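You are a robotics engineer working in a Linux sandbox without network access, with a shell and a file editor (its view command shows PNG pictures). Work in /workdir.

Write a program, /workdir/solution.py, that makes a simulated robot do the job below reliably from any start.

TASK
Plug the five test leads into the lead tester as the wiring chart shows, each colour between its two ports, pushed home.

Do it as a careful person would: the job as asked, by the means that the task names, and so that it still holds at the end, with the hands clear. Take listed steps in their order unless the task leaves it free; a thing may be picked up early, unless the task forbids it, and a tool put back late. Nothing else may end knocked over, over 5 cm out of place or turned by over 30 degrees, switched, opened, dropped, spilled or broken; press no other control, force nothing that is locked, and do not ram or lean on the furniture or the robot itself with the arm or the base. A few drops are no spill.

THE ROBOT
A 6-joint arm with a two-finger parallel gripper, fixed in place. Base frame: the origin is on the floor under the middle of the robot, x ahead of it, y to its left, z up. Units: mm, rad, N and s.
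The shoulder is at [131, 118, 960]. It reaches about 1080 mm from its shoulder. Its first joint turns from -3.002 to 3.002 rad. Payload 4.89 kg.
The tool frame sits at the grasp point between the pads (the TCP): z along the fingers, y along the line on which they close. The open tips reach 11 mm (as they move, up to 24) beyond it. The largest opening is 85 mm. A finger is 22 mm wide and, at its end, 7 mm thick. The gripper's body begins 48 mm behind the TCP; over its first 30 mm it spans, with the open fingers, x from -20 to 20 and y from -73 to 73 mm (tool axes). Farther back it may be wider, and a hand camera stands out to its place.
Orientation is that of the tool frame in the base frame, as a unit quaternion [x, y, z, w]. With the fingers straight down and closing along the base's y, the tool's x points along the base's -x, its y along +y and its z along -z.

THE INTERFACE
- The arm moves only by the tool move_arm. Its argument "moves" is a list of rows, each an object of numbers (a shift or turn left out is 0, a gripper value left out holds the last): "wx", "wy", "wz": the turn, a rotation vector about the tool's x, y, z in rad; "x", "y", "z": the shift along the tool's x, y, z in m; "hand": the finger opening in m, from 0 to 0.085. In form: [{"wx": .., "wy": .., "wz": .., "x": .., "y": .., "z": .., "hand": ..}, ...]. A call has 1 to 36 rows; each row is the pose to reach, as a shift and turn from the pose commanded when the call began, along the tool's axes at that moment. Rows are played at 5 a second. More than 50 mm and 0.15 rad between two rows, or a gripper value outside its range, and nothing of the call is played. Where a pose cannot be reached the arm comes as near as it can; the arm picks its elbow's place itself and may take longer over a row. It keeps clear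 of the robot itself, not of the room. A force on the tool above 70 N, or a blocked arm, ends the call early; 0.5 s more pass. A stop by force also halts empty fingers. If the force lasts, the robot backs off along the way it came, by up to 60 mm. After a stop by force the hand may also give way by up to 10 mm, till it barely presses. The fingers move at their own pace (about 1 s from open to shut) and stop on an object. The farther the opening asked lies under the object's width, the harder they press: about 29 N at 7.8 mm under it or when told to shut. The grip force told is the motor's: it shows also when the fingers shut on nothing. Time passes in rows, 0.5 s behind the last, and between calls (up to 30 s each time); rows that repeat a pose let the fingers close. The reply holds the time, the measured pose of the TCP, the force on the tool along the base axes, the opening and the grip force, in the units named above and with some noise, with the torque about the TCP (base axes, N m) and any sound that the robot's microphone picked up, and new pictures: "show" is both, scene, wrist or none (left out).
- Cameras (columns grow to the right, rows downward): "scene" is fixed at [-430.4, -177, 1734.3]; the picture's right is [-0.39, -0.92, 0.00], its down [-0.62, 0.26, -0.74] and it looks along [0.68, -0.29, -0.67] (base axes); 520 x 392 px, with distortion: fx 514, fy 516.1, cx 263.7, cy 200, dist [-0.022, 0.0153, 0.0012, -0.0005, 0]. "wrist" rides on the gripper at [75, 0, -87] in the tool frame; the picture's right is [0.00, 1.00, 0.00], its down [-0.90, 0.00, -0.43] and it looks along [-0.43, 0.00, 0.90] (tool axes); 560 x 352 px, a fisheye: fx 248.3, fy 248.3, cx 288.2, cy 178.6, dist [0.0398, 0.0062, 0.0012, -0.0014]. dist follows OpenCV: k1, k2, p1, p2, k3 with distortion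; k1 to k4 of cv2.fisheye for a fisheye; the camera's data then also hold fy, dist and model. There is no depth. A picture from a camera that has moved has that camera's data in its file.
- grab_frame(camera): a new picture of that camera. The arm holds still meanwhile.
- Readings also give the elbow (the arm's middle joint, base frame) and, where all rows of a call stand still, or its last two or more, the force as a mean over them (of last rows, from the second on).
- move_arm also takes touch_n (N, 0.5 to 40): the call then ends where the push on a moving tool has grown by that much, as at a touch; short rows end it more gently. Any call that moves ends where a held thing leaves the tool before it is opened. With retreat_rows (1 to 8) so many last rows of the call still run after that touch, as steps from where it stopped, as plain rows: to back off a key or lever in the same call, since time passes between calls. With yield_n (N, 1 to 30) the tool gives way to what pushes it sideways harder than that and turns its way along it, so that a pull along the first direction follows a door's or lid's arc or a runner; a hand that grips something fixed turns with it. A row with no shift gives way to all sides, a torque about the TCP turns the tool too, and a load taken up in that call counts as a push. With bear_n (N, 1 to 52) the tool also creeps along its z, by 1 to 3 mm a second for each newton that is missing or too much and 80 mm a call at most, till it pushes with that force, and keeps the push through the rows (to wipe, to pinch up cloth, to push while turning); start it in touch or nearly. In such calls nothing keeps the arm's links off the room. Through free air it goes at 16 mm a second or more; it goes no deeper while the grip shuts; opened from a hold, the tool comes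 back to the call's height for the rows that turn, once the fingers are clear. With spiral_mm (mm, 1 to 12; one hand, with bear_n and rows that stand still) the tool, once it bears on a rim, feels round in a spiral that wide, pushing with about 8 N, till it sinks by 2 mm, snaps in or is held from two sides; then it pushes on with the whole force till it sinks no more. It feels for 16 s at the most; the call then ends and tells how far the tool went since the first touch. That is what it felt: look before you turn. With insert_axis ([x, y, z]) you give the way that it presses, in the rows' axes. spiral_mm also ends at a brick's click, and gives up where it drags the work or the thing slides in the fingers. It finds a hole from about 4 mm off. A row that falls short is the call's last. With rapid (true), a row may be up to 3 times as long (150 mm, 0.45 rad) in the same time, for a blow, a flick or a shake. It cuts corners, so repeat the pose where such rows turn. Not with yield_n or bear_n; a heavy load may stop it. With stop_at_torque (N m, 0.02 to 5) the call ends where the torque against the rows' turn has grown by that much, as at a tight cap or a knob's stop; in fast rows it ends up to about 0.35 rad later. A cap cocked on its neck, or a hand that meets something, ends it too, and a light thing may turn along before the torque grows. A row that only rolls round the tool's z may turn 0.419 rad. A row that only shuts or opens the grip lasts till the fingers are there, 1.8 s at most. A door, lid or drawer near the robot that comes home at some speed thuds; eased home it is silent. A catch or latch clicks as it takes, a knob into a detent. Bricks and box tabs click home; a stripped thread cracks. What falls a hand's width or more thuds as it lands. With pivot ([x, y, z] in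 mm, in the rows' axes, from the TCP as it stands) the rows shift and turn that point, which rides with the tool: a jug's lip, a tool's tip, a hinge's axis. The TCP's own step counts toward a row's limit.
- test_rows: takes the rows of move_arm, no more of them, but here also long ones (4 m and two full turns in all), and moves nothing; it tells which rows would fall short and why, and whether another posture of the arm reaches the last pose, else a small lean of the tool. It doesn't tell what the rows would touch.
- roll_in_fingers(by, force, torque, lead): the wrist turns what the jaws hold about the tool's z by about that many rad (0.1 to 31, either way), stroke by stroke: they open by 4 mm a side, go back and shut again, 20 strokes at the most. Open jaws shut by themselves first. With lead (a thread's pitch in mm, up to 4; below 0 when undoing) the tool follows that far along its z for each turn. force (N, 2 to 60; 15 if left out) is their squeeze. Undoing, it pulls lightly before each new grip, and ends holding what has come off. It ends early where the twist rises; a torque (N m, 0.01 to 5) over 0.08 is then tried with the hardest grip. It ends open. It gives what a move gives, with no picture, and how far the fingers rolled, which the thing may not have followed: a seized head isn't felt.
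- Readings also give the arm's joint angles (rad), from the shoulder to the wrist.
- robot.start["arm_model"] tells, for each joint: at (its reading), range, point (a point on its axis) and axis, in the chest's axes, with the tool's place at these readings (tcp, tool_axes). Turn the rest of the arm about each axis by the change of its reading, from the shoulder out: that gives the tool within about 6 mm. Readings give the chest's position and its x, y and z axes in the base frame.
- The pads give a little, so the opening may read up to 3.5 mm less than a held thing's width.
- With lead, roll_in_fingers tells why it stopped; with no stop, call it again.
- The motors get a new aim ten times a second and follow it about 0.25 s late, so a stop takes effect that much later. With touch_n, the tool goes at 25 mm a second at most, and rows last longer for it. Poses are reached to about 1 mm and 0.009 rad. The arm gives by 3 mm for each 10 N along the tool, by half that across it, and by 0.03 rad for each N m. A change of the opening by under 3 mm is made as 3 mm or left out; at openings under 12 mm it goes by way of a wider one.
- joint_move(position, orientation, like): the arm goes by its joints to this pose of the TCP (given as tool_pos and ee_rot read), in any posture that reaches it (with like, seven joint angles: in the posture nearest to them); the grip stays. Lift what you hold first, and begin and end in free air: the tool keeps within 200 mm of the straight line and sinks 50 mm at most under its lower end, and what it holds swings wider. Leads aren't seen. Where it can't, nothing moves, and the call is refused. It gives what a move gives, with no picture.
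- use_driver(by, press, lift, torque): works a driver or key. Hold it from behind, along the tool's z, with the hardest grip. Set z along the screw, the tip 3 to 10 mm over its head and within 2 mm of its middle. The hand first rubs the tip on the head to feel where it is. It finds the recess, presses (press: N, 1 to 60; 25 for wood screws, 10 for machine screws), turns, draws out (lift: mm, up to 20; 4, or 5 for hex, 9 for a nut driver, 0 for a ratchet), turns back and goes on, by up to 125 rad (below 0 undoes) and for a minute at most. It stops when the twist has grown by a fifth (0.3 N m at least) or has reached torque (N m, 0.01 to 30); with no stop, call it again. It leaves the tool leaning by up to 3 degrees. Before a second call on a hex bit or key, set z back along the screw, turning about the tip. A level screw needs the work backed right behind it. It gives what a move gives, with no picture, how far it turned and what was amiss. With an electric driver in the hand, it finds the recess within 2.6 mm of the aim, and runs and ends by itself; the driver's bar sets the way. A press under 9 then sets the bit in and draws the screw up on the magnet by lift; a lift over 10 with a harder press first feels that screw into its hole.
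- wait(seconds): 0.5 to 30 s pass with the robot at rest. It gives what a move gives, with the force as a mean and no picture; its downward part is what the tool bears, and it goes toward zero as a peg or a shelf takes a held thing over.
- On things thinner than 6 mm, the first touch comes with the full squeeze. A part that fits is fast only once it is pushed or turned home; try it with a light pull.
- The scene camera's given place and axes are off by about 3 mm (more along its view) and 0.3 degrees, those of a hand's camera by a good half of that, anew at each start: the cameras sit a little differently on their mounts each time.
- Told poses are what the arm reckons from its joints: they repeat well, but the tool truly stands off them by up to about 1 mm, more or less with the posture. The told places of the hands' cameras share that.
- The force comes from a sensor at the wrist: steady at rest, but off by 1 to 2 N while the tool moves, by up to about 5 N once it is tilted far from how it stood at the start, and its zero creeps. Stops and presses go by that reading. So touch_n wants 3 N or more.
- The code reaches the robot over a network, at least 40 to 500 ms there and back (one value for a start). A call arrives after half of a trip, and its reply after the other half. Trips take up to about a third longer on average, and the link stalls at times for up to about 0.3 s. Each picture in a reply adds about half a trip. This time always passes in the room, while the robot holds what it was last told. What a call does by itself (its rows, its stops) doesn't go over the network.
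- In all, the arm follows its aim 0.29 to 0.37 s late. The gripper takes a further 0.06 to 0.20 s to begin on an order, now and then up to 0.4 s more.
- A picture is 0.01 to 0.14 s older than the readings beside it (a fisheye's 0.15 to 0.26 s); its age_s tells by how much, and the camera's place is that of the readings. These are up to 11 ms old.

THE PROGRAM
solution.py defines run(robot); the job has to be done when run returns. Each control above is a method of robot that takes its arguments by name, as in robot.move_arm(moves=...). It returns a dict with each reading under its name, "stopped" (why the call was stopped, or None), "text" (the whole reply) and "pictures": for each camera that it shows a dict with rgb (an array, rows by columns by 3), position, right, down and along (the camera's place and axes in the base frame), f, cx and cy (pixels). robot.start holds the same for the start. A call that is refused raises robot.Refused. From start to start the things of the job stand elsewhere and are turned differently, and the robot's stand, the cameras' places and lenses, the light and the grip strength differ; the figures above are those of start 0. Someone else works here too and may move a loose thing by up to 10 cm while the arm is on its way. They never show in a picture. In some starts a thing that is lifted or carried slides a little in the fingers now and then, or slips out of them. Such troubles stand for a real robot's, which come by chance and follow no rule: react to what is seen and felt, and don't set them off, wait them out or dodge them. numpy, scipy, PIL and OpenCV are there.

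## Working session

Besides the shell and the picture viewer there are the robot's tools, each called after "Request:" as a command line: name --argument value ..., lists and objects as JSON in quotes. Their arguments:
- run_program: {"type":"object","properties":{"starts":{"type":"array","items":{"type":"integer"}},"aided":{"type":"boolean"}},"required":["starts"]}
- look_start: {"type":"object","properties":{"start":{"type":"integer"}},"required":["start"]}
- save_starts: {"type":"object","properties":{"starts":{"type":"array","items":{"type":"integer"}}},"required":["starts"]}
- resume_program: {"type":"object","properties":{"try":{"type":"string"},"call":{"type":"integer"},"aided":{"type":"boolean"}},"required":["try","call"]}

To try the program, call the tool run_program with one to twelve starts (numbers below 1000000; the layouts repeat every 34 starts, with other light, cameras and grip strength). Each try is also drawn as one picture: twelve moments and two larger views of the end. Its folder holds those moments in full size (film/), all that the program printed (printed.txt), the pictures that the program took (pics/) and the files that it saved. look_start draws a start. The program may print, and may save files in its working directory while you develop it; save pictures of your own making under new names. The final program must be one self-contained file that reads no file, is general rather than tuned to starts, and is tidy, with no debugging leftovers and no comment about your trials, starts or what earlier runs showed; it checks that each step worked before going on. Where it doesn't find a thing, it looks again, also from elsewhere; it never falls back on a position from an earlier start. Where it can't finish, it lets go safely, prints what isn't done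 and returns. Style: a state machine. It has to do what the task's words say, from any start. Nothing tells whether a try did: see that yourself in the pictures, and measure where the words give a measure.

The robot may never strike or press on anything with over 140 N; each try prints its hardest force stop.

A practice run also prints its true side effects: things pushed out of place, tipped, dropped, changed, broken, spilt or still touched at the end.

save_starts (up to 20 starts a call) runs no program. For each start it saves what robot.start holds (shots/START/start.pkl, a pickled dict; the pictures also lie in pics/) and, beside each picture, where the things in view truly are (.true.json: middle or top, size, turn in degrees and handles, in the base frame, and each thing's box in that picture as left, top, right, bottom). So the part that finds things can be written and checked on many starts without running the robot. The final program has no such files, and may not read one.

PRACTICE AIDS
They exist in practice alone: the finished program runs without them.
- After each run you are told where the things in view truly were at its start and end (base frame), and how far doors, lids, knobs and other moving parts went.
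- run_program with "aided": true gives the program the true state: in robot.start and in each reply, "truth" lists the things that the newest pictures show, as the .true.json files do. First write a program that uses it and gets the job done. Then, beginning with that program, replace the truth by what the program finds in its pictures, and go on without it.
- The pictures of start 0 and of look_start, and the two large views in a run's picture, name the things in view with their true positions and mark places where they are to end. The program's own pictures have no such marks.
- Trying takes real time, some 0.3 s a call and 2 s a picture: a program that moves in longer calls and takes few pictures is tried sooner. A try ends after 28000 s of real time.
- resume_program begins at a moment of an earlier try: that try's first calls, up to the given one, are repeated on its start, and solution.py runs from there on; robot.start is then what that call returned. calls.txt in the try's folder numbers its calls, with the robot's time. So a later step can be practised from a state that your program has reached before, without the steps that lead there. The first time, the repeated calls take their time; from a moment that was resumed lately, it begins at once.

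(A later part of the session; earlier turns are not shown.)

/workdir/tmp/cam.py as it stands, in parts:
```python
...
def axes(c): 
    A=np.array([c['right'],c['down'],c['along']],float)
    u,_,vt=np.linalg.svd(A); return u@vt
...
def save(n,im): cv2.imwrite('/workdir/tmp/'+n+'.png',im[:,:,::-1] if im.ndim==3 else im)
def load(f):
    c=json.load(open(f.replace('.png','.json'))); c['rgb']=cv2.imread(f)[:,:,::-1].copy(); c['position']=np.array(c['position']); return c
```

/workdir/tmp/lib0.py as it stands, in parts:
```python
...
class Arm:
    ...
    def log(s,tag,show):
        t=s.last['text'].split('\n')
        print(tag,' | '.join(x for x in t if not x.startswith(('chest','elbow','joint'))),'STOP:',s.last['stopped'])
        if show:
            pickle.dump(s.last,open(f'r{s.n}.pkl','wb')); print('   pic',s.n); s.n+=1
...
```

View /workdir/tmp/a.png

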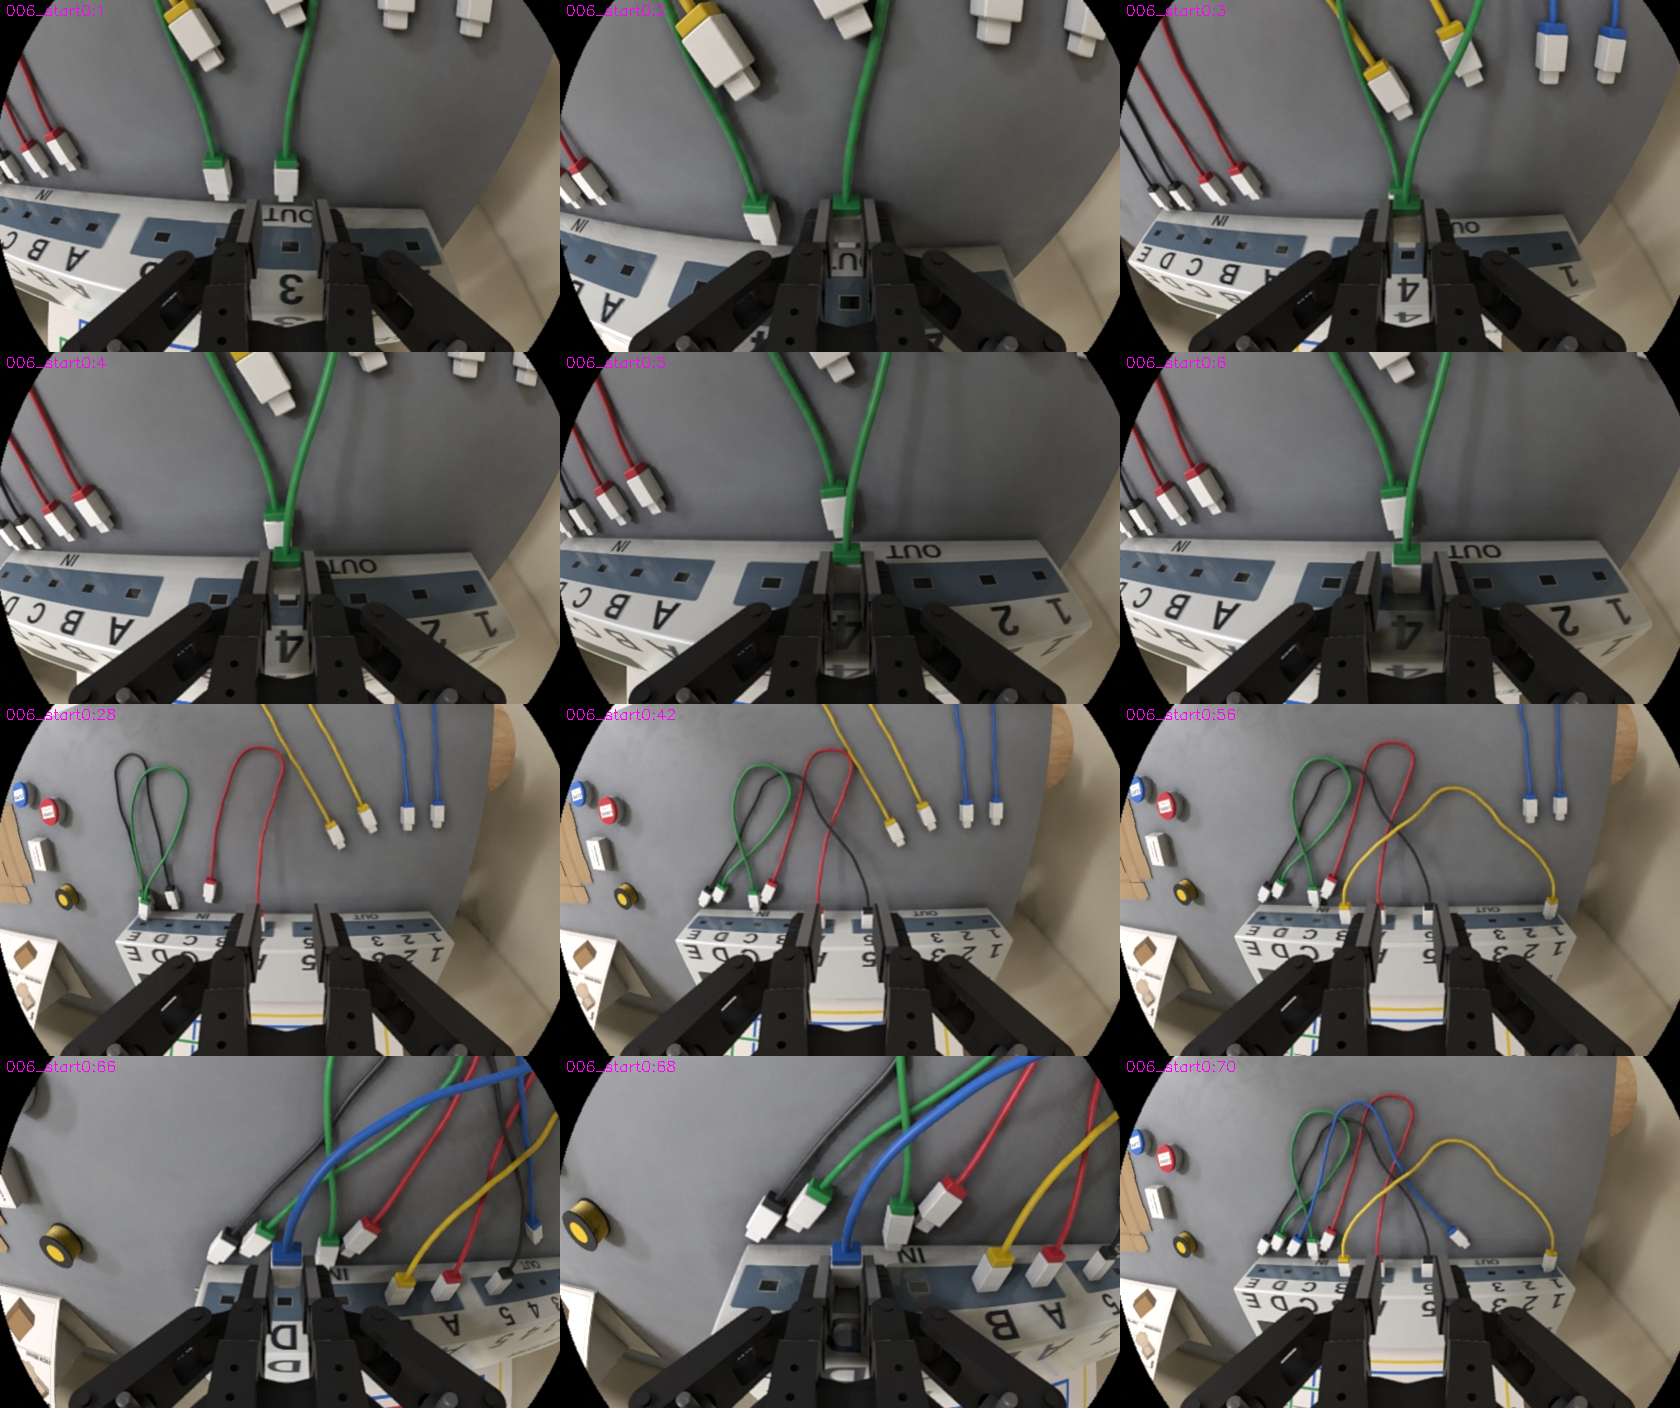

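```bash
cd /workdir/tmp; cat > zoom.py <<'E'
import sys,pickle,numpy as np,cv2
from cam import *
# zoom.py cols half scale run:idx:x:y ...
cols,h,s=map(int,sys.argv[1:4]); ims=[]
for a in sys.argv[4:]:
    r,i,x,y=a.split(':'); x=int(x); y=int(y)
    im=pickle.load(open(f'../runs/{r}/r{i}.pkl','rb'))['pictures']['wrist']['rgb']
    im=cv2.copyMakeBorder(im,h,h,h,h,0)[y:y+2*h,x:x+2*h]
    ims.append(cv2.resize(im,None,fx=s,fy=s,interpolation=cv2.INTER_CUBIC))
while len(ims)%cols: ims.append(ims[0]*0)
save('a',np.vstack([np.hstack(ims[i:i+cols]) for i in range(0,len(ims),cols)]))
E
python3 zoom.py 4 50 4 006_start0:1:250:175 006_start0:2:165:55 006_start0:3:288:230 006_start0:4:288:230 008_start8:5:320:175 008_start8:5:440:80 008_start26:5:190:175 008_start26:5:480:160 006_start0:68:230:150 006_start0:68:360:160 006_start0:68:460:215 006_start0:66:288:225
```

```text
(no output)
```

View /workdir/tmp/a.png

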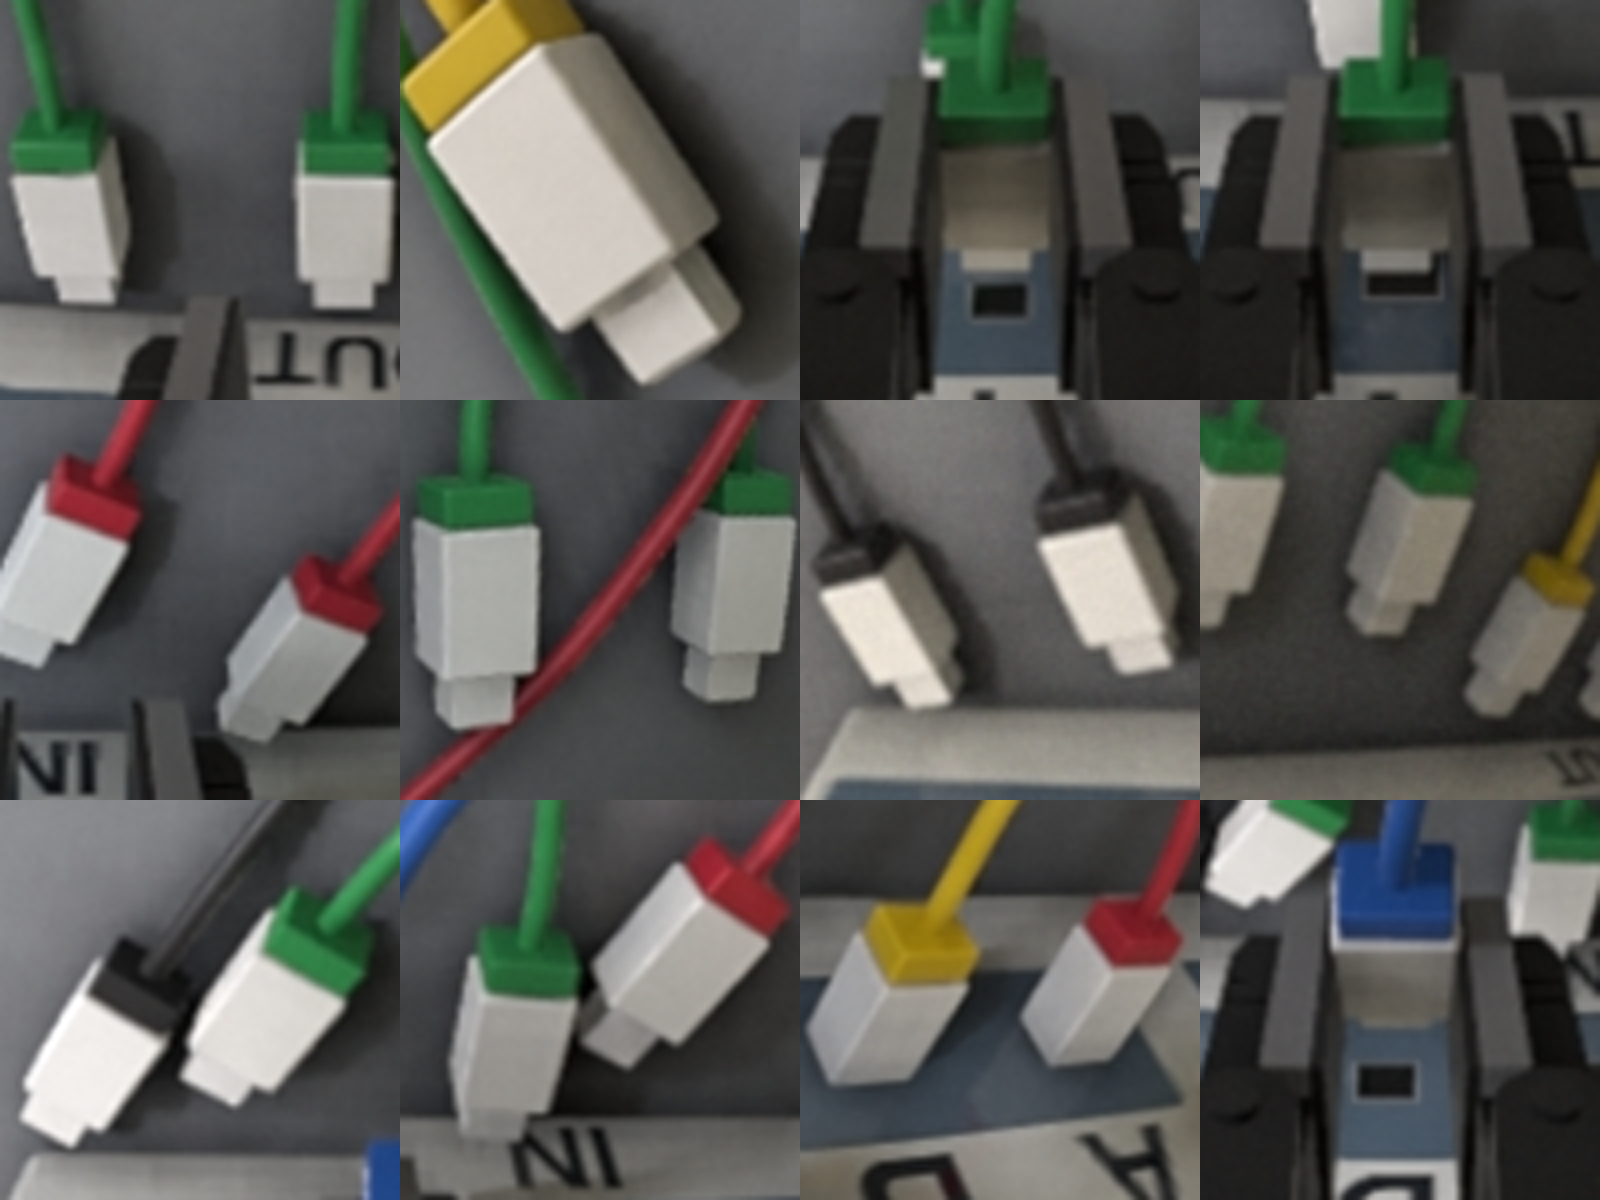

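```bash
mkdir -p /workdir/src; cd /workdir/src; cat > a_head.py <<'E'
"""Plugs five test leads into the lead tester as its wiring chart shows.

Once the tester is found, all work is done in its frame: the origin lies on its face, midway
along the row of ports; x points out of the face, y from the digits to the letters, z up.
A plug's frame has x towards its cord and y across its wide side, so that a plug which is
home has the tester's axes. Lengths are in mm, angles in rad.
"""
import itertools
from collections import Counter
from dataclasses import dataclass
from functools import cached_property

import cv2
import numpy as np
from scipy.optimize import linear_sum_assignment
from scipy.signal import find_peaks
from scipy.spatial import cKDTree
from scipy.spatial.transform import Rotation

COLOURS = ("yellow", "blue", "red", "green", "black")
PORT_NAMES = "12345ABCDE"
PORT_Y = np.array([-208., -164., -120., -76., -32., 32., 76., 120., 164., 208.])
TABLE = -40.0
LID = 42.0
TESTER_HALF_LENGTH = 233.0
TESTER_DEPTH = 96.0

# A plug's parts as (middle along x, half sizes).
NOSE = (-14.0, (4.5, 5.2, 3.75))
BODY = (1.5, (11.0, 7.5, 6.0))
COLLAR = (15.5, (3.0, 6.5, 5.0))
NOSE_TIP = 18.5
HOME = 9.5

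PAD = 11.0
FINGER_TIP = 24.0


# ---------------------------------------------------------------- geometry

class Pose:
    def __init__(self, p=(0, 0, 0), R=np.eye(3)):
        self.p = np.array(p, float)
        self.R = np.array(R, float)

    def __matmul__(self, other):
        return Pose(self.apply(other.p), self.R @ other.R)

    def inverse(self):
        return Pose(-self.p @ self.R, self.R.T)

    def apply(self, points):
        return np.asarray(points) @ self.R.T + self.p

    def local(self, points):
        return (np.asarray(points) - self.p) @ self.R

    def shifted(self, by):
        return Pose(self.p + by, self.R)

    def stepped(self, step):
        return self @ Pose(step[:3], turn(*step[3:]))

    def step_to(self, other):
        return np.r_[self.local(other.p), Rotation.from_matrix(self.R.T @ other.R).as_rotvec()]

    @property
    def heading(self):
        return np.arctan2(self.R[1, 0], self.R[0, 0])


def turn(x=0.0, y=0.0, z=0.0):
    return cv2.Rodrigues(np.array([x, y, z], float))[0]


def hand_axes(heading=0.0, lean=0.0, roll=0.0):
    """Fingers down, the camera's side towards the heading and the hand leaning that way."""
    return turn(z=heading) @ turn(x=roll) @ turn(y=lean) @ np.diag([1.0, -1.0, -1.0])


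def grid(*axes):
    return np.stack(np.meshgrid(*axes, indexing="ij"), -1)


def disc(size):
    return cv2.getStructuringElement(cv2.MORPH_ELLIPSE, (size, size))


def hand_underside(y, opening):
    """How far the gripper reaches along the tool's z, at each distance y from its middle."""
    tip = np.interp(opening, (28, 55, 85), (FINGER_TIP, 21, 11))
    out = np.abs(y) - opening / 2
    finger = np.interp(out, (7.5, 8.5, 12, 14, 32, 36, 58, 59),
                       (0, -9, -9, -38, -41, -60, -85, -999)) + tip
    return np.where(out < 0, -45.0, finger)


# ---------------------------------------------------------------- pictures

class View:
    """A picture with its camera, placed in a frame of choice."""

    def __init__(self, picture, frame=Pose(), tool=None, opening=85.0):
        self.picture = picture
        self.opening = opening
        left, _, right = np.linalg.svd(
            np.column_stack([picture["right"], picture["down"], picture["along"]]))
        self.camera = frame.inverse() @ Pose(picture["position"], left @ right)
        self.tool = tool and frame.inverse() @ tool

    def project(self, points):
        c, k = self.picture, self.picture["dist"]
        x, y, z = np.moveaxis(self.camera.local(points), -1, 0)
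        if c["model"] == "fisheye":
            r = np.maximum(np.hypot(x, y), 1e-6)
            angle = np.arctan2(r, z)
            a2 = angle * angle
            scale = angle * (1 + a2 * (k[0] + a2 * (k[1] + a2 * (k[2] + a2 * k[3])))) / r
            u, v, seen = x * scale, y * scale, angle < 1.08
        else:
            seen = z > np.hypot(x, y)
            x, y = x / np.where(seen, z, np.inf), y / np.where(seen, z, np.inf)
            r2 = x * x + y * y
            scale = 1 + r2 * (k[0] + r2 * (k[1] + r2 * k[4]))
            u = x * scale + 2 * k[2] * x * y + k[3] * (r2 + 2 * x * x)
            v = y * scale + k[2] * (r2 + 2 * y * y) + 2 * k[3] * x * y
        u, v = c["cx"] + c["f"] * u, c["cy"] + c.get("fy", c["f"]) * v
        rows, columns = c["rgb"].shape[:2]
        seen &= (u > 2) & (u < columns - 3) & (v > 2) & (v < rows - 3)
        return np.stack([u, v], -1), seen

    def clear_of_hand(self, points, margin=3.0):
        """Which points the gripper does not hide."""
        clear = np.ones(np.shape(points)[:-1], bool)
        if self.tool is None:
            return clear
        eye = self.tool.local(self.camera.p)
        ray = self.tool.local(points) - eye
        for x in (PAD + margin, 0.0, -PAD - margin):
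            part = (x - eye[0]) / np.minimum(ray[..., 0], -1e-6)
            y, z = np.abs(eye[1] + part * ray[..., 1]), eye[2] + part * ray[..., 2]
            reach = np.maximum(hand_underside(y + margin, self.opening),
                               hand_underside(np.maximum(y - 3 * margin, 0), self.opening))
            clear &= (part > 1) | (z > reach + margin)
        return clear

    def read(self, image, points):
        """The image's values at these points, and where they are seen."""
        pixels, seen = self.project(points)
        return sample(image, pixels), seen & self.clear_of_hand(points)

    @cached_property
    def balanced(self):
        """The picture in units of its usual grey."""
        rgb = cv2.GaussianBlur(self.picture["rgb"].astype(np.float32), (0, 0), 0.6) + 4
        rows, columns = rgb.shape[:2]
        middle = rgb[:rows // 2:3, columns // 5:-columns // 5:3].reshape(-1, 3)
        grey = middle.mean(1, keepdims=True)
        return rgb / (np.median(middle / grey, axis=0) * np.median(grey))

    @cached_property
    def channels(self):
        """Brightness, whiteness, and how much each pixel shows of each lead's colour."""
        grey = self.balanced.mean(2)
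        usual = cv2.medianBlur(np.uint8(np.clip(grey * 80, 0, 255)), 45).astype(np.float32) / 80
        usual = np.clip(cv2.GaussianBlur(usual, (0, 0), 5), 0.5, 1.3)
        red, green, blue = np.moveaxis(self.balanced, -1, 0) / usual
        return {
            "grey": grey / usual,
            "white": np.minimum(np.minimum(red, green), blue),
            "yellow": np.minimum(red, green) - blue,
            "blue": blue - np.maximum(red, green),
            "red": red - 1.2 * np.maximum(green, blue) + 0.2 * blue,
            "green": 1.5 * (green - np.maximum(red, blue)),
            "black": 1 - np.maximum(np.maximum(red, green), blue),
        }


def sample(image, pixels):
    flat = pixels.reshape(-1, 2).astype(np.float32)
    padded = np.pad(flat, ((0, -len(flat) % 256), (0, 0))).reshape(-1, 256, 2)
    values = cv2.remap(image, padded, None, cv2.INTER_LINEAR, borderMode=cv2.BORDER_REPLICATE)
    return values.reshape(-1, *image.shape[2:])[:len(flat)].reshape(pixels.shape[:-1] + image.shape[2:])


E
cat > b_tester.py <<'E'
# ---------------------------------------------------------------- the tester and its chart

def lid_pattern(step):
    """The dark marks on the tester's lid: a row of port names and a display."""
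    x, y = np.moveaxis(grid(np.arange(-90, -1, step), np.arange(-230, 231, step)), -1, 0)
    names = (np.abs(y[..., None] - PORT_Y).min(-1) < 10) & (abs(x + 17) < 13)
    display = (abs(y - 160) < 56) & (abs(x + 72) < 16)
    return cv2.GaussianBlur(np.float32(0.7 * names + display), (0, 0), 4 / step)


def correlate(image, pattern, floor):
    """Normalised correlation, by the pattern's first corner; the floor damps flat places."""
    pattern = pattern - pattern.mean()
    match = cv2.matchTemplate(image, pattern / np.linalg.norm(pattern), cv2.TM_CCORR)
    mean, square = (cv2.blur(a, pattern.shape[::-1], anchor=(0, 0))[:len(match), :match.shape[1]]
                    for a in (image, image * image))
    return match / np.sqrt(pattern.size * (np.maximum(square - mean * mean, 0) + floor))


def tester_guesses(view, middle, radius, lid_heights, headings):
    """Places where the view shows something like the tester's lid, as (score, pose), best first."""
    step = 5.0
    pattern = lid_pattern(step)
    name_rows = 12
    span = np.arange(-radius, radius + 1, step)
    light = np.log(view.picture["rgb"].astype(np.float32).mean(2) + 10)
    guesses = []
    for height in lid_heights:
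        top, seen = view.read(light, grid(span + middle[0], span + middle[1], [height])[:, :, 0])
        top = cv2.GaussianBlur(top, (0, 0), 0.8)
        marks = np.float32(np.clip(cv2.morphologyEx(top, cv2.MORPH_BLACKHAT, disc(11)), 0, 0.6) * seen)
        for heading in headings:
            spin = cv2.getRotationMatrix2D((radius / step, radius / step), -np.degrees(heading), 1)
            turned = cv2.warpAffine(marks, spin, marks.shape)
            whole = correlate(turned, pattern, 0.003)
            names = correlate(turned, pattern[name_rows:], 0.003)[name_rows:]
            _, score, _, (column, row) = cv2.minMaxLoc(np.minimum(whole, names) + whole + names)
            place = turn(z=heading) @ [span[row] + 90, span[column] + 230, height - LID]
            guesses.append((score / 3, Pose(place + [middle[0], middle[1], 0], turn(z=heading))))
    return sorted(guesses, key=lambda guess: -guess[0])


E
cat > build.sh <<'E'
cd /workdir/src; cat [a-z]_*.py > ${1:-/workdir/src/sol.py}
E
sh build.sh; cat > /workdir/tmp/t_rough.py <<'E'
import sys; sys.path.insert(0,'/workdir/src')
from sol import *
import pickle,time,json
for s in map(int,sys.argv[1:]) if len(sys.argv)>1 else range(34):
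    d=pickle.load(open(f'/workdir/shots/{s}/start.pkl','rb')); t=time.time()
    v=View(d['pictures']['scene'])
    g=tester_guesses(v,(300,0),1150,(770,820,870),np.radians(np.arange(0,360,3)))
    b=g[0]; sec=[o for o in g if np.linalg.norm(o[1].p-b[1].p)>120 or abs(b[1].step_to(o[1])[5])>0.4][0]
    sh=np.array(d['arm_model']['joints'][1]['point'] if 'joints' in d['arm_model'] else 0)
    print(s,round(b[0],2),b[1].p.round(),round(np.degrees(b[1].heading)),'|',round(sec[0],2),sec[1].p.round(),round(np.degrees(sec[1].heading)),round(time.time()-t,1),sh)
E
cd /workdir/tmp; python3 -c "
import pickle
d=pickle.load(open('/workdir/shots/0/start.pkl','rb'))
for k,v in d.items():
    if k!='pictures': print(k,v)
print({k:v for k,v in d['pictures']['scene'].items() if k!='rgb'})
d=pickle.load(open('/workdir/runs/006_start0/r5.pkl','rb'))
print({k:v for k,v in d.items() if k not in('pictures','truth')})
"; python3 t_rough.py 0 3
```

```text
stopped None
text t: 0.0
tool_pos: [583.3, -157.4, 1098.1]
ee_rot: [0.001, 1.0, 0.0, 0.001]
force: [0.0, 0.0, 0.0]
torque: [0.0, 0.0, 0.0]
gripper_width: 85.3
gripper_force: 0.0
joint angles: [-0.541, 0.094, 0.0, 1.588, 1.682, 1.571, -0.538]
elbow: [97.8, -14.0, 1383.1]
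chest position: [0.1, -0.1, 959.9]
chest axes: [[1.0, 0.0, 0.0], [0.0, 1.0, 0.0], [0.0, 0.0, 1.0]]
t 0.0
tool_pos [583.3, -157.4, 1098.1]
ee_rot [0.001, 1.0, 0.0, 0.001]
force [0.0, 0.0, 0.0]
torque [0.0, 0.0, 0.0]
gripper_width 85.3
gripper_force 0.0
joint angles [-0.541, 0.094, 0.0, 1.588, 1.682, 1.571, -0.538]
elbow [97.8, -14.0, 1383.1]
chest position [0.1, -0.1, 959.9]
chest axes [[1.0, 0.0, 0.0], [0.0, 1.0, 0.0], [0.0, 0.0, 1.0]]
arm_model {'at': [-0.54035, 0.09355, 0.0, 1.58755, 1.68232, 1.5701, -0.53843], 'range': [[-2.96706, 2.96706], [-1.65806, 1.95477], [0.0, 0.0], [0.03491, 2.86234], [-1.15192, 4.76475], [-2.96706, 2.96706], [-3.05433, 3.05433]], 'point': [[60.0, 0.0, 0.0], [131.0, 118.3, 0.0], [131.0, 118.3, 0.0], [97.6, -14.4, 423.1], [431.7, -214.9, 380.0], [497.1, -106.0, 380.0], [583.0, -157.4, 280.1]], 'axis': [[0.0, 0.0, 1.0], [0.5145, 0.8575, 0.0], [0.0, 0.0, 0.0], [0.5145, 0.8575, 0.0], [-0.5145, -0.8575, 0.0], [-0.8575, 0.5145, -0.0012], [0.0014, -0.0001, -1.0]], 'slides': [False, False, False, False, False, False, False], 'tcp': [583.2, -157.4, 138.1], 'tool_axes': [[-1.0, 0.002, -0.0014], [0.002, 1.0, -0.0001], [0.0014, -0.0001, -1.0]]}
{'position': array([-430.4, -177. , 1734.3]), 'right': array([-0.3856, -0.9227,  0.    ]), 'down': array([-0.6182,  0.2584, -0.7423]), 'along': array([ 0.6849, -0.2862, -0.6701]), 'f': 514.0, 'cx': 263.7, 'cy': 200.0, 'fy': 516.1, 'dist': array([-0.022 ,  0.0153,  0.0012, -0.0005,  0.    ]), 'model': 'radial', 'age_s': 0.107}
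{'stopped': None, 'text': "t: 41.7\ntool_pos: [500.4, -664.9, 800.0]\nee_rot: [0.702, 0.702, -0.084, 0.082]\nforce: [-2.7, 31.5, 4.1]\nmean force: [-2.82, 31.31, 4.25]\ntorque: [0.54, 0.25, -0.13]\ngripper_width: 14.9\ngripper_force: 29.1\njoint angles: [-1.124, 0.857, 0.0, 1.325, 2.395, 1.674, 0.436]\nelbow: [205.0, -286.1, 1239.0]\njoints allow a turn about the tool's z of: [2.618, -3.491]\nchest position: [-0.2, 0.6, 960.0]\nchest axes: [[1.0, 0.0, 0.0002], [0.0, 1.0, -0.0008], [-0.0002, 0.0008, 1.0]]", 't': 41.7, 'tool_pos': [500.4, -664.9, 800.0], 'ee_rot': [0.702, 0.702, -0.084, 0.082], 'force': [-2.7, 31.5, 4.1], 'mean force': [-2.82, 31.31, 4.25], 'torque': [0.54, 0.25, -0.13], 'gripper_width': 14.9, 'gripper_force': 29.1, 'joint angles': [-1.124, 0.857, 0.0, 1.325, 2.395, 1.674, 0.436], 'elbow': [205.0, -286.1, 1239.0], "joints allow a turn about the tool's z of": [2.618, -3.491], 'chest position': [-0.2, 0.6, 960.0], 'chest axes': [[1.0, 0.0, 0.0002], [0.0, 1.0, -0.0008], [-0.0002, 0.0008, 1.0]]}
0 0.82 [ 430. -685.  778.] 90 | 0.46 [ 321. -507.  828.] 102 1.7 0
3 0.62 [ 385. -635.  778.] 90 | 0.46 [ 145. -665.  778.] -90 1.8 0
```

```bash
cd /workdir/tmp; sed -i "s/sh=np.array(.*/sh=np.array(d['arm_model']['point'][0])+d['chest position'], round(float(np.hypot(*(b[1].apply([15,-208,0])[:2]-[60,0]))))/" t_rough.py; python3 t_rough.py
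```

```text
0 0.82 [ 430. -685.  778.] 90 | 0.46 [ 321. -507.  828.] 102 1.9 (array([ 6.010e+01, -1.000e-01,  9.599e+02]), 885)
1 0.8 [ 475. -740.  778.] 90 | 0.43 [ 683. -724.  828.] 96 2.0 (array([ 59.8,   0. , 960.1]), 956)
2 0.82 [ 560. -595.  778.] 90 | 0.6 [ 560. -620.  778.] -90 1.8 (array([6.000e+01, 2.000e-01, 9.599e+02]), 915)
3 0.62 [ 385. -635.  778.] 90 | 0.46 [ 145. -665.  778.] -90 1.9 (array([ 6.000e+01, -1.000e-01,  9.599e+02]), 818)
4 0.71 [ 445. -650.  778.] 90 | 0.37 [ 528. -724.  728.] 93 1.9 (array([ 6.0e+01, -1.0e-01,  9.6e+02]), 869)
5 0.81 [ 475. -735.  778.] 90 | 0.44 [ 475. -765.  778.] -90 2.0 (array([ 60.1,   0. , 959.8]), 952)
6 0.78 [ 530. -640.  778.] 90 | 0.48 [ 530. -665.  778.] -90 2.0 (array([ 6.0e+01, -1.0e-01,  9.6e+02]), 922)
7 0.82 [ 475. -635.  778.] 90 | 0.59 [ 475. -665.  778.] -90 1.8 (array([ 59.9,   0. , 960. ]), 879)
8 0.82 [ 480. -685.  778.] 90 | 0.45 [ 480. -715.  778.] -90 1.8 (array([ 6.010e+01, -1.000e-01,  9.601e+02]), 918)
9 0.82 [ 385. -635.  778.] 90 | 0.49 [ 482. -927.  778.] 102 1.8 (array([6.03e+01, 1.00e-01, 9.60e+02]), 818)
10 0.83 [ 475. -685.  778.] 90 | 0.58 [ 475. -710.  778.] -90 1.9 (array([ 60.2,   0. , 960.1]), 915)
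11 0.83 [ 475. -690.  778.] 90 | 0.48 [ 475. -720.  778.] -90 1.9 (array([ 60. ,   0. , 960.1]), 919)
12 0.74 [ 440. -695.  778.] 90 | 0.45 [ 198. -726.  778.] -87 1.9 (array([ 5.99e+01, -1.00e-01,  9.60e+02]), 899)
13 0.77 [ 530. -685.  778.] 90 | 0.41 [ 291. -725.  778.] -84 2.0 (array([ 60.3,   0. , 960.2]), 953)
14 0.73 [ 475. -660.  778.] 90 | 0.55 [  492. -1023.   828.] -81 2.0 (array([6.010e+01, 1.000e-01, 9.601e+02]), 897)
15 0.77 [ 550. -595.  778.] 90 | 0.45 [ 720. -926.  828.] 111 2.0 (array([ 59.9,   0. , 960.2]), 908)
16 0.79 [ 535. -585.  778.] 90 | 0.45 [ 570. -805.  778.] -90 2.0 (array([ 59.8,   0. , 959.8]), 890)
17 0.77 [ 425. -740.  778.] 90 | 0.39 [ 681. -709.  828.] 96 1.9 (array([ 59.8,   0. , 960. ]), 924)
18 0.79 [ 485. -635.  778.] 90 | 0.47 [ 485. -665.  778.] -90 1.8 (array([ 60.1,   0. , 960.1]), 886)
19 0.75 [ 395. -690.  778.] 90 | 0.4 [ 596. -895.  728.] 144 1.9 (array([ 60.,   0., 960.]), 866)
20 0.82 [ 475. -685.  778.] 90 | 0.45 [ 225. -970.  778.] -90 1.9 (array([ 59.9,   0. , 960. ]), 915)
21 0.8 [ 535. -585.  778.] 90 | 0.38 [ 912. -938.  778.] 177 1.9 (array([5.990e+01, 1.000e-01, 9.601e+02]), 890)
22 0.8 [ 430. -740.  778.] 90 | 0.43 [ 191. -777.  778.] -87 1.9 (array([ 60.,   0., 960.]), 927)
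23 0.84 [ 385. -740.  778.] 90 | 0.53 [  337. -1015.   778.] 102 1.9 (array([6.02e+01, 1.00e-01, 9.60e+02]), 900)
24 0.82 [ 425. -735.  778.] 90 | 0.47 [ 425. -768.  778.] -93 1.9 (array([ 6.010e+01, -1.000e-01,  9.599e+02]), 920)
25 0.77 [ 480. -735.  778.] 90 | 0.38 [ 352. -717.  828.] 168 1.7 (array([ 59.8,   0. , 960. ]), 955)
26 0.84 [ 425. -695.  778.] 90 | 0.51 [ 481. -984.  778.] 99 1.7 (array([ 6.000e+01, -1.000e-01,  9.599e+02]), 889)
27 0.78 [ 475. -685.  778.] 90 | 0.36 [ 670. -929.  728.] 150 1.8 (array([ 6.0e+01, -1.0e-01,  9.6e+02]), 915)
28 0.75 [ 395. -695.  778.] 90 | 0.41 [ 432. -984.  828.] 93 1.8 (array([ 59.9,   0. , 959.8]), 870)
29 0.77 [ 490. -700.  778.] 90 | 0.52 [ 487. -987.  828.] 93 1.7 (array([ 6.0e+01, -1.0e-01,  9.6e+02]), 936)
30 0.82 [ 475. -635.  778.] 90 | 0.52 [ 114. -972.  728.] -93 1.7 (array([ 59.9,   0. , 960.1]), 879)
31 0.79 [ 470. -645.  778.] 90 | 0.47 [ 470. -675.  778.] -90 1.6 (array([5.99e+01, 1.00e-01, 9.60e+02]), 883)
32 0.85 [ 470. -740.  778.] 90 | 0.51 [ 470. -770.  778.] -90 1.6 (array([5.99e+01, 1.00e-01, 9.60e+02]), 953)
33 0.83 [ 515. -695.  778.] 90 | 0.71 [ 515. -725.  778.] -90 1.6 (array([ 6.02e+01, -1.00e-01,  9.60e+02]), 950)
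```

```bash
cd /workdir/src; cat > b_edges.py <<'E'
# ---------------------------------------------------------------- fitting a known shape to pictures

@dataclass
class Fit:
    pose: Pose
    quality: float
    support: float


def match_edges(view, pose, outline, reach):
    """Looks for each edge point of the outline within `reach` pixels of where the pose puts it.

    An outline gives, for an eye's place, points, their edges' directions and the channel in which
    the edge's left side is the brighter. Returns how each point's offset changes with the pose,
    the offsets found, and how clear they are.
    """
    points, along, channels = outline(pose.local(view.camera.p))
    pixels, seen = view.project(pose.apply(points + np.vstack([np.zeros(3), np.eye(3)])[:, None]))
    seen = seen[0] & view.clear_of_hand(pose.apply(points))
    points, along, channels, pixels = points[seen], along[seen], channels[seen], pixels[:, seen]
    if not len(points):
        return np.zeros((0, 6)), np.zeros(0), np.zeros(0)
    slopes = pixels[1:] - pixels[0]
    direction = np.einsum("ni,inj->nj", along, slopes)
    length = np.linalg.norm(direction, axis=1, keepdims=True) + 1e-9
    left = direction[:, ::-1] * [1, -1] / length
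    by_shift = np.einsum("nj,inj->ni", left, slopes)

    offsets = np.arange(-np.ceil(reach) - 1.5, np.ceil(reach) + 1.6, 0.5)
    probes = pixels[0][:, None] + offsets[:, None] * left[:, None]
    profile = np.empty(probes.shape[:2])
    for name in set(channels):
        profile[channels == name] = sample(view.channels[name], probes[channels == name])
    rise, offsets = profile[:, 4:] - profile[:, :-4], offsets[2:-2]
    peaks = (rise[:, 1:-1] >= rise[:, :-2]) & (rise[:, 1:-1] >= rise[:, 2:])
    merit = peaks * np.clip(rise[:, 1:-1], 0, 0.4) * np.exp(-0.7 * (offsets[1:-1] / reach) ** 2)
    best = merit.argmax(1) + 1
    before, peak, after = (rise[np.arange(len(best)), best + k] for k in (-1, 0, 1))
    found = offsets[best] + 0.25 * np.clip((after - before) / (2 * peak - before - after + 1e-6), -1, 1)
    clearness = (merit.max(1) > 0) * np.clip((peak - 0.02) / 0.13, 0, 1)
    return np.hstack([by_shift, np.cross(points, by_shift)]), found, clearness


def fit_shape(views, outline, start, spread, reaches, expected=None):
    """The pose near `start` whose outline best meets the pictures' edges.

    `spread` tells how far it may plausibly lie from `expected`, along and about its own axes.
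    """
    pose, expected = start, expected or start
    stiffness = 1 / np.square(spread)
    for reach in reaches:
        slopes, found, clearness = (np.concatenate(part) for part in
                                    zip(*(match_edges(view, pose, outline, reach) for view in views)))
        step = np.zeros(6)
        pull = stiffness * pose.step_to(expected)
        for tolerance in (0.7 * reach, 0.4 * reach, 0.25 * reach):
            weighted = slopes.T * (clearness / (0.15 * reach ** 2 + 0.15)
                                   / (1 + ((found - slopes @ step) / tolerance) ** 2) ** 2)
            step = np.linalg.solve(weighted @ slopes + np.diag(stiffness), weighted @ found + pull)
        pose = pose.stepped(step)
    agreement = clearness * np.exp(-((found - slopes @ step) / 0.8) ** 2)
    return Fit(pose, agreement.sum() / (len(agreement) + 3), agreement.sum())


E
git mv 2>/dev/null; mv b_tester.py c_tester.py; cat >> c_tester.py <<'E'
def face_edges():
    """Edge points of the two dark strips on the tester's face and of the ports in them."""
    boxes = [(side * 119.8, 107.5, 17.0, 22, 5) for side in (-1, 1)]
    boxes += [(y, 5.6, 4.1, 2, 2) for y in PORT_Y]
    points, along = [], []
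    for middle, half_y, half_z, count_y, count_z in boxes:
        for side in (-1, 1):
            for part in (np.arange(count_y) + 0.5) / count_y * 2 - 1:
                points.append((0, middle + part * half_y * 0.9, side * half_z))
                along.append((0, side, 0))
            for part in (np.arange(count_z) + 0.5) / count_z * 2 - 1:
                points.append((0, middle + side * half_y, part * half_z * 0.7))
                along.append((0, 0, -side))
    return np.array(points, float), np.array(along, float), np.full(len(points), "grey")


FACE_EDGES = face_edges()


def fit_tester(views, start, spread, reaches):
    return fit_shape(views, lambda eye: FACE_EDGES, start,
                     (spread, spread, spread, 0.002, 0.002, 0.002 * spread), reaches)


def read_chart(view):
    """The chart's wiring as {colour: (digit port, letter port)}, or None.

    Just under the chart's row of sockets, ten lines run down side by side, spaced like the ports.
    """
    slope_up = np.array([-0.6, 0, 0.8])
    up, across = np.moveaxis(grid(np.arange(-130, 131, 1.5), np.arange(-320, 321, 1.0)), -1, 0)
    votes = Counter()
    for slant in np.arange(-0.12, 0.121, 0.02):
        points = [-215, 0, 93] + (up + slant * across)[..., None] * slope_up + across[..., None] * [0, 1, 0]
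        rgb, seen = view.read(view.balanced, points)
        rgb = cv2.blur(rgb, (1, 3))
        ink = np.log(cv2.morphologyEx(rgb, cv2.MORPH_CLOSE, np.ones((1, 21))) / rgb) * seen[..., None]
        for row in ink:
            lines, _ = find_peaks(row.sum(1), prominence=0.25, distance=12)
            for first in range(len(lines) - 9):
                ten = lines[first:first + 10]
                gaps = np.diff(ten) / np.diff(PORT_Y)
                if np.ptp(gaps) < 0.3 * gaps.mean():
                    votes[wiring_of(row[ten])] += 1
    votes.pop(None, None)
    ranked = votes.most_common(2) + [(None, 0)] * 2
    if ranked[0][1] < 4 + 3 * ranked[1][1]:
        return None
    return dict(zip(COLOURS, ranked[0][0]))


def wiring_of(inks):
    """Port pairs by colour from the light that ten lines take up, if each half has every colour."""
    known = np.array([(0.12, 0.22, 0.66), (0.56, 0.34, 0.10), (0.12, 0.45, 0.43),
                      (0.48, 0.17, 0.35), (0.33, 0.33, 0.33)])
    share = inks / inks.sum(1, keepdims=True)
    nearest = np.linalg.norm(share[:, None] - known, axis=2).argmin(1).tolist()
    if len(set(nearest[:5])) < 5 or len(set(nearest[5:])) < 5:
        return None
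    return tuple((nearest.index(k), nearest.index(k, 5)) for k in range(5))


E
sh build.sh; cat > /workdir/tmp/data.py <<'E'
import sys; sys.path.insert(0,'/workdir/src')
from sol import *
import sol
import pickle,time,json,glob,os
np.set_printoptions(suppress=True,precision=2,linewidth=160)
def rep(run,i): return pickle.load(open(f'/workdir/runs/{run}/r{i}.pkl','rb'))
def mkview(r,frame=Pose()):
    return View(r['pictures']['wrist'],frame,Pose(r['tool_pos'],Rotation.from_quat(r['ee_rot']).as_matrix()),r['gripper_width'])
def save(n,im): cv2.imwrite('/workdir/tmp/'+n+'.png',im[:,:,::-1] if im.ndim==3 else im)
def draw(view,items,scale=3,im=None):
    if im is None: im=cv2.resize(view.picture['rgb'],None,fx=scale,fy=scale,interpolation=cv2.INTER_CUBIC)
    for pts,col in items:
        uv,seen=view.project(pts)
        for u,v in (uv[seen]+0.5)*scale-0.5: cv2.circle(im,(int(u*16),int(v*16)),18,col,-1,cv2.LINE_AA,4)
    return im
E
cat > /workdir/tmp/t_tester.py <<'E'
from data import *
T={}
for s in (3,8,17,21,26,31):
    run=f'008_start{s}'
    d=pickle.load(open(f'/workdir/shots/{s}/start.pkl','rb'))
    g=tester_guesses(View(d['pictures']['scene']),(300,0),1150,(770,820,870),np.radians(np.arange(0,360,3)))[0][1]
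    t=time.time()
    v=mkview(rep(run,0),g)
    gs=tester_guesses(v,(0,0),330,LID+np.arange(-40,41,10),np.radians(np.arange(-8,9,2)))
    f=fit_tester([v],gs[0][1],10,(5,5,4,3,2,1.5,1.5))
    print(s,round(gs[0][0],2),(g@gs[0][1]).p,'fit',(g@f.pose).p,round(np.degrees((g@f.pose).heading),2),round(f.quality,2),round(time.time()-t,1))
    F=g@f.pose
    for i in range(1,6):
        f=fit_tester([mkview(rep(run,i),F)],Pose(),5,(5,4,3,2,1.5,1.5))
        print('   ',i,Pose().step_to(f.pose)*[1,1,1,57,57,57],round(f.quality,2),round(f.support))
        if i==1: F=F@f.pose
    T[run]=F
    t=time.time(); print(read_chart(mkview(rep(run,0),F)),time.time()-t)
pickle.dump({k:(v.p,v.R) for k,v in T.items()},open('T.pkl','wb'))
E
cd /workdir/tmp; python3 t_tester.py
```

```text
3 0.81 [ 375. -640.  778.] fit [ 374.65 -631.29  776.39] 90.13 0.83 0.1
    1 [ 0.69 -0.62  0.98 -0.03  0.02 -0.14] 0.85 163
    2 [ 0.42  0.22  0.88 -0.01  0.03  0.13] 0.79 139
    3 [0.47 0.52 0.24 0.03 0.03 0.11] 0.82 131
    4 [ 0.85  0.36 -0.18  0.02  0.03  0.12] 0.78 138
    5 [0.94 0.37 0.25 0.03 0.02 0.13] 0.83 85
{'yellow': (0, 6), 'blue': (1, 8), 'red': (2, 5), 'green': (3, 9), 'black': (4, 7)} 0.25908637046813965
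8 0.81 [ 475. -690.  778.] fit [ 474.76 -682.48  777.27] 89.87 0.87 0.1
    1 [ 0.63 -0.51  0.61 -0.04  0.02  0.03] 0.87 166
    2 [ 0.83  0.56  0.31 -0.02  0.02  0.02] 0.82 141
    3 [ 0.27  0.59 -0.33  0.01  0.03  0.05] 0.88 139
    4 [ 0.31  0.61 -0.28  0.02  0.03  0.03] 0.84 147
    5 [-0.08  0.58  0.47  0.    0.    0.08] 0.86 87
{'yellow': (0, 6), 'blue': (1, 8), 'red': (2, 5), 'green': (3, 9), 'black': (4, 7)} 0.2986423969268799
17 0.81 [ 425. -745.  778.] fit [ 423.99 -731.24  778.5 ] 89.94 0.76 0.1
    1 [ 0.37 -0.27  1.13  0.01  0.03  0.04] 0.81 156
    2 [ 0.09 -0.45  0.31 -0.03  0.01 -0.08] 0.81 140
    3 [ 0.33  0.15  0.16 -0.01  0.01  0.03] 0.84 134
    4 [ 0.4   0.14  0.4   0.02  0.01 -0.01] 0.81 141
    5 [-0.01 -0.07  0.21 -0.06  0.   -0.04] 0.84 83
{'yellow': (0, 6), 'blue': (1, 8), 'red': (2, 5), 'green': (3, 9), 'black': (4, 7)} 0.30952930450439453
21 0.82 [ 525. -590.  778.] fit [ 522.83 -580.58  776.75] 89.92 0.84 0.1
    1 [ 0.6  -1.21  1.82 -0.05  0.02  0.1 ] 0.84 160
    2 [-0.03  0.31  0.87 -0.01  0.03  0.05] 0.8 139
    3 [0.28 0.5  0.73 0.02 0.02 0.08] 0.85 129
    4 [0.27 0.6  0.55 0.03 0.02 0.1 ] 0.8 138
    5 [0.02 0.16 0.32 0.06 0.01 0.09] 0.87 88
None 0.25324082374572754
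26 0.8 [ 425. -690.  778.] fit [ 424.81 -681.16  776.91] 90.35 0.84 0.1
    1 [-0.22 -1.49  1.06 -0.02  0.04 -0.12] 0.82 156
    2 [ 0.97  0.55  1.7  -0.03  0.03 -0.04] 0.76 138
    3 [1.17 0.9  0.17 0.01 0.03 0.03] 0.83 136
    4 [ 1.66  0.96  0.35  0.03  0.03 -0.03] 0.79 141
    5 [1.09 1.09 0.54 0.03 0.01 0.04] 0.78 82
{'yellow': (0, 6), 'blue': (1, 8), 'red': (2, 5), 'green': (3, 9), 'black': (4, 7)} 0.26288390159606934
31 0.82 [ 475. -640.  778.] fit [ 473.05 -630.3   777.24] 90.01 0.89 0.1
    1 [-0.25 -0.86  1.25 -0.02 -0.   -0.04] 0.88 168
    2 [ 0.56 -0.1   0.84 -0.02  0.    0.05] 0.85 154
    3 [0.27 0.54 0.69 0.04 0.01 0.11] 0.87 145
    4 [0.68 0.32 0.36 0.02 0.01 0.1 ] 0.86 153
    5 [ 0.12  0.32  0.3   0.02 -0.01  0.08] 0.84 85
{'yellow': (0, 6), 'blue': (1, 8), 'red': (2, 5), 'green': (3, 9), 'black': (4, 7)} 0.284930944442749
```

```bash
cd /workdir/tmp; cat > t_res.py <<'E'
from data import *
T={k:Pose(*v) for k,v in pickle.load(open('T.pkl','rb')).items()}
T['006_start0']=Pose([424.5,-682.2,780],turn(z=np.pi/2))
P,A,C=FACE_EDGES
isport=np.abs(P[:,2])<4.2; isport&=np.arange(len(P))>=108
groups={'stop':(np.arange(len(P))<108)&(P[:,2]>16.5),'sbot':(np.arange(len(P))<108)&(P[:,2]<-16.5),'ptop':isport&(P[:,2]>4),'pbot':isport&(P[:,2]<-4),
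 'pL':isport&(A[:,2]>0),'pR':isport&(A[:,2]<0),'sOut':(np.arange(len(P))<108)&(A[:,2]!=0)&(abs(P[:,1])>100),'sIn':(np.arange(len(P))<108)&(A[:,2]!=0)&(abs(P[:,1])<100)}
for run,idx in [(r,[1,5]) for r in T if r[2]=='8']+[('006_start0',[1,2,3,4,11])]:
  for i in idx:
    v=mkview(rep(run,i),T[run]); f=fit_tester([v],Pose(),5,(5,4,3,2,1.5,1.5))
    out=[]
    for g,m in groups.items():
        s,fo,c=match_edges(v,f.pose,lambda e:(P[m],A[m],C[m]),2)
        k=c>0.8
        out.append(f'{g} {np.median(fo[k]):5.2f}' if k.any() else f'{g}   -  ')
    print(run,i,(T[run]@f.pose).p,' '.join(out))
v=mkview(rep('008_start8',5),T['008_start8']); f=fit_tester([v],Pose(),5,(5,4,3,2,1.5,1.5))
save('a',draw(v,[(f.pose.apply(P),(255,0,255))],4)[700:1200,400:2000])
E
python3 t_res.py
```

```text
008_start3 1 [ 375.26 -630.58  777.39] stop -0.06 sbot -0.12 ptop -0.56 pbot -0.11 pL -0.16 pR -0.37 sOut -0.15 sIn  0.06
008_start3 5 [ 374.9  -629.66  777.62] stop -0.08 sbot -0.13 ptop -0.86 pbot  0.02 pL -0.08 pR -0.61 sOut  0.05 sIn  0.25
008_start8 1 [ 475.25 -681.86  777.88] stop -0.06 sbot -0.17 ptop -0.61 pbot -0.01 pL -0.15 pR -0.25 sOut -0.08 sIn  0.13
008_start8 5 [ 474.69 -681.93  778.35] stop  0.02 sbot -0.07 ptop -0.64 pbot  0.06 pL -0.04 pR -0.52 sOut  0.04 sIn  0.26
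008_start17 1 [ 424.3  -730.85  779.65] stop -0.12 sbot -0.27 ptop -0.85 pbot  0.02 pL -0.23 pR -0.40 sOut -0.11 sIn  0.07
008_start17 5 [ 424.34 -730.88  779.84] stop -0.01 sbot -0.04 ptop -0.68 pbot -0.06 pL  0.07 pR -0.67 sOut -0.01 sIn  0.24
008_start21 1 [ 523.98 -579.99  778.56] stop -0.06 sbot -0.19 ptop -0.49 pbot -0.09 pL -0.35 pR -0.26 sOut -0.09 sIn  0.35
008_start21 5 [ 523.88 -579.97  778.89] stop -0.05 sbot -0.10 ptop -0.29 pbot -0.06 pL -0.02 pR -0.49 sOut  0.16 sIn  0.23
008_start26 1 [ 426.28 -681.36  778.  ] stop -0.12 sbot -0.19 ptop -0.84 pbot -0.07 pL -0.32 pR -0.37 sOut -0.19 sIn  0.16
008_start26 5 [ 425.21 -680.29  778.51] stop -0.11 sbot -0.07 ptop -0.98 pbot -0.09 pL -0.04 pR -0.80 sOut  0.06 sIn  0.14
008_start31 1 [ 473.89 -630.55  778.49] stop  0.10 sbot -0.02 ptop -0.38 pbot  0.04 pL -0.12 pR -0.35 sOut -0.09 sIn  0.23
008_start31 5 [ 473.59 -630.43  778.78] stop  0.13 sbot  0.01 ptop -0.66 pbot  0.01 pL -0.04 pR -0.50 sOut  0.04 sIn  0.19
006_start0 1 [ 422.73 -682.85  777.75] stop -0.11 sbot -0.06 ptop -0.73 pbot -0.13 pL -0.55 pR -0.19 sOut  0.05 sIn  0.14
006_start0 2 [ 423.4  -682.43  777.92] stop -0.05 sbot  0.00 ptop -0.73 pbot -0.15 pL -0.58 pR -0.10 sOut   -   sIn  0.16
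006_start0 3 [ 422.44 -682.45  777.53] stop -0.10 sbot -0.13 ptop -0.71 pbot -0.04 pL -0.41 pR -0.35 sOut  0.01 sIn   -  
006_start0 4 [ 422.91 -682.57  777.81] stop  0.04 sbot -0.00 ptop -0.84 pbot -0.02 pL -0.53 pR -0.11 sOut  0.04 sIn  0.51
006_start0 11 [ 423.49 -683.66  776.64] stop  0.11 sbot  0.02 ptop -0.62 pbot  0.04 pL -0.06 pR -0.58 sOut   -   sIn  0.07
```

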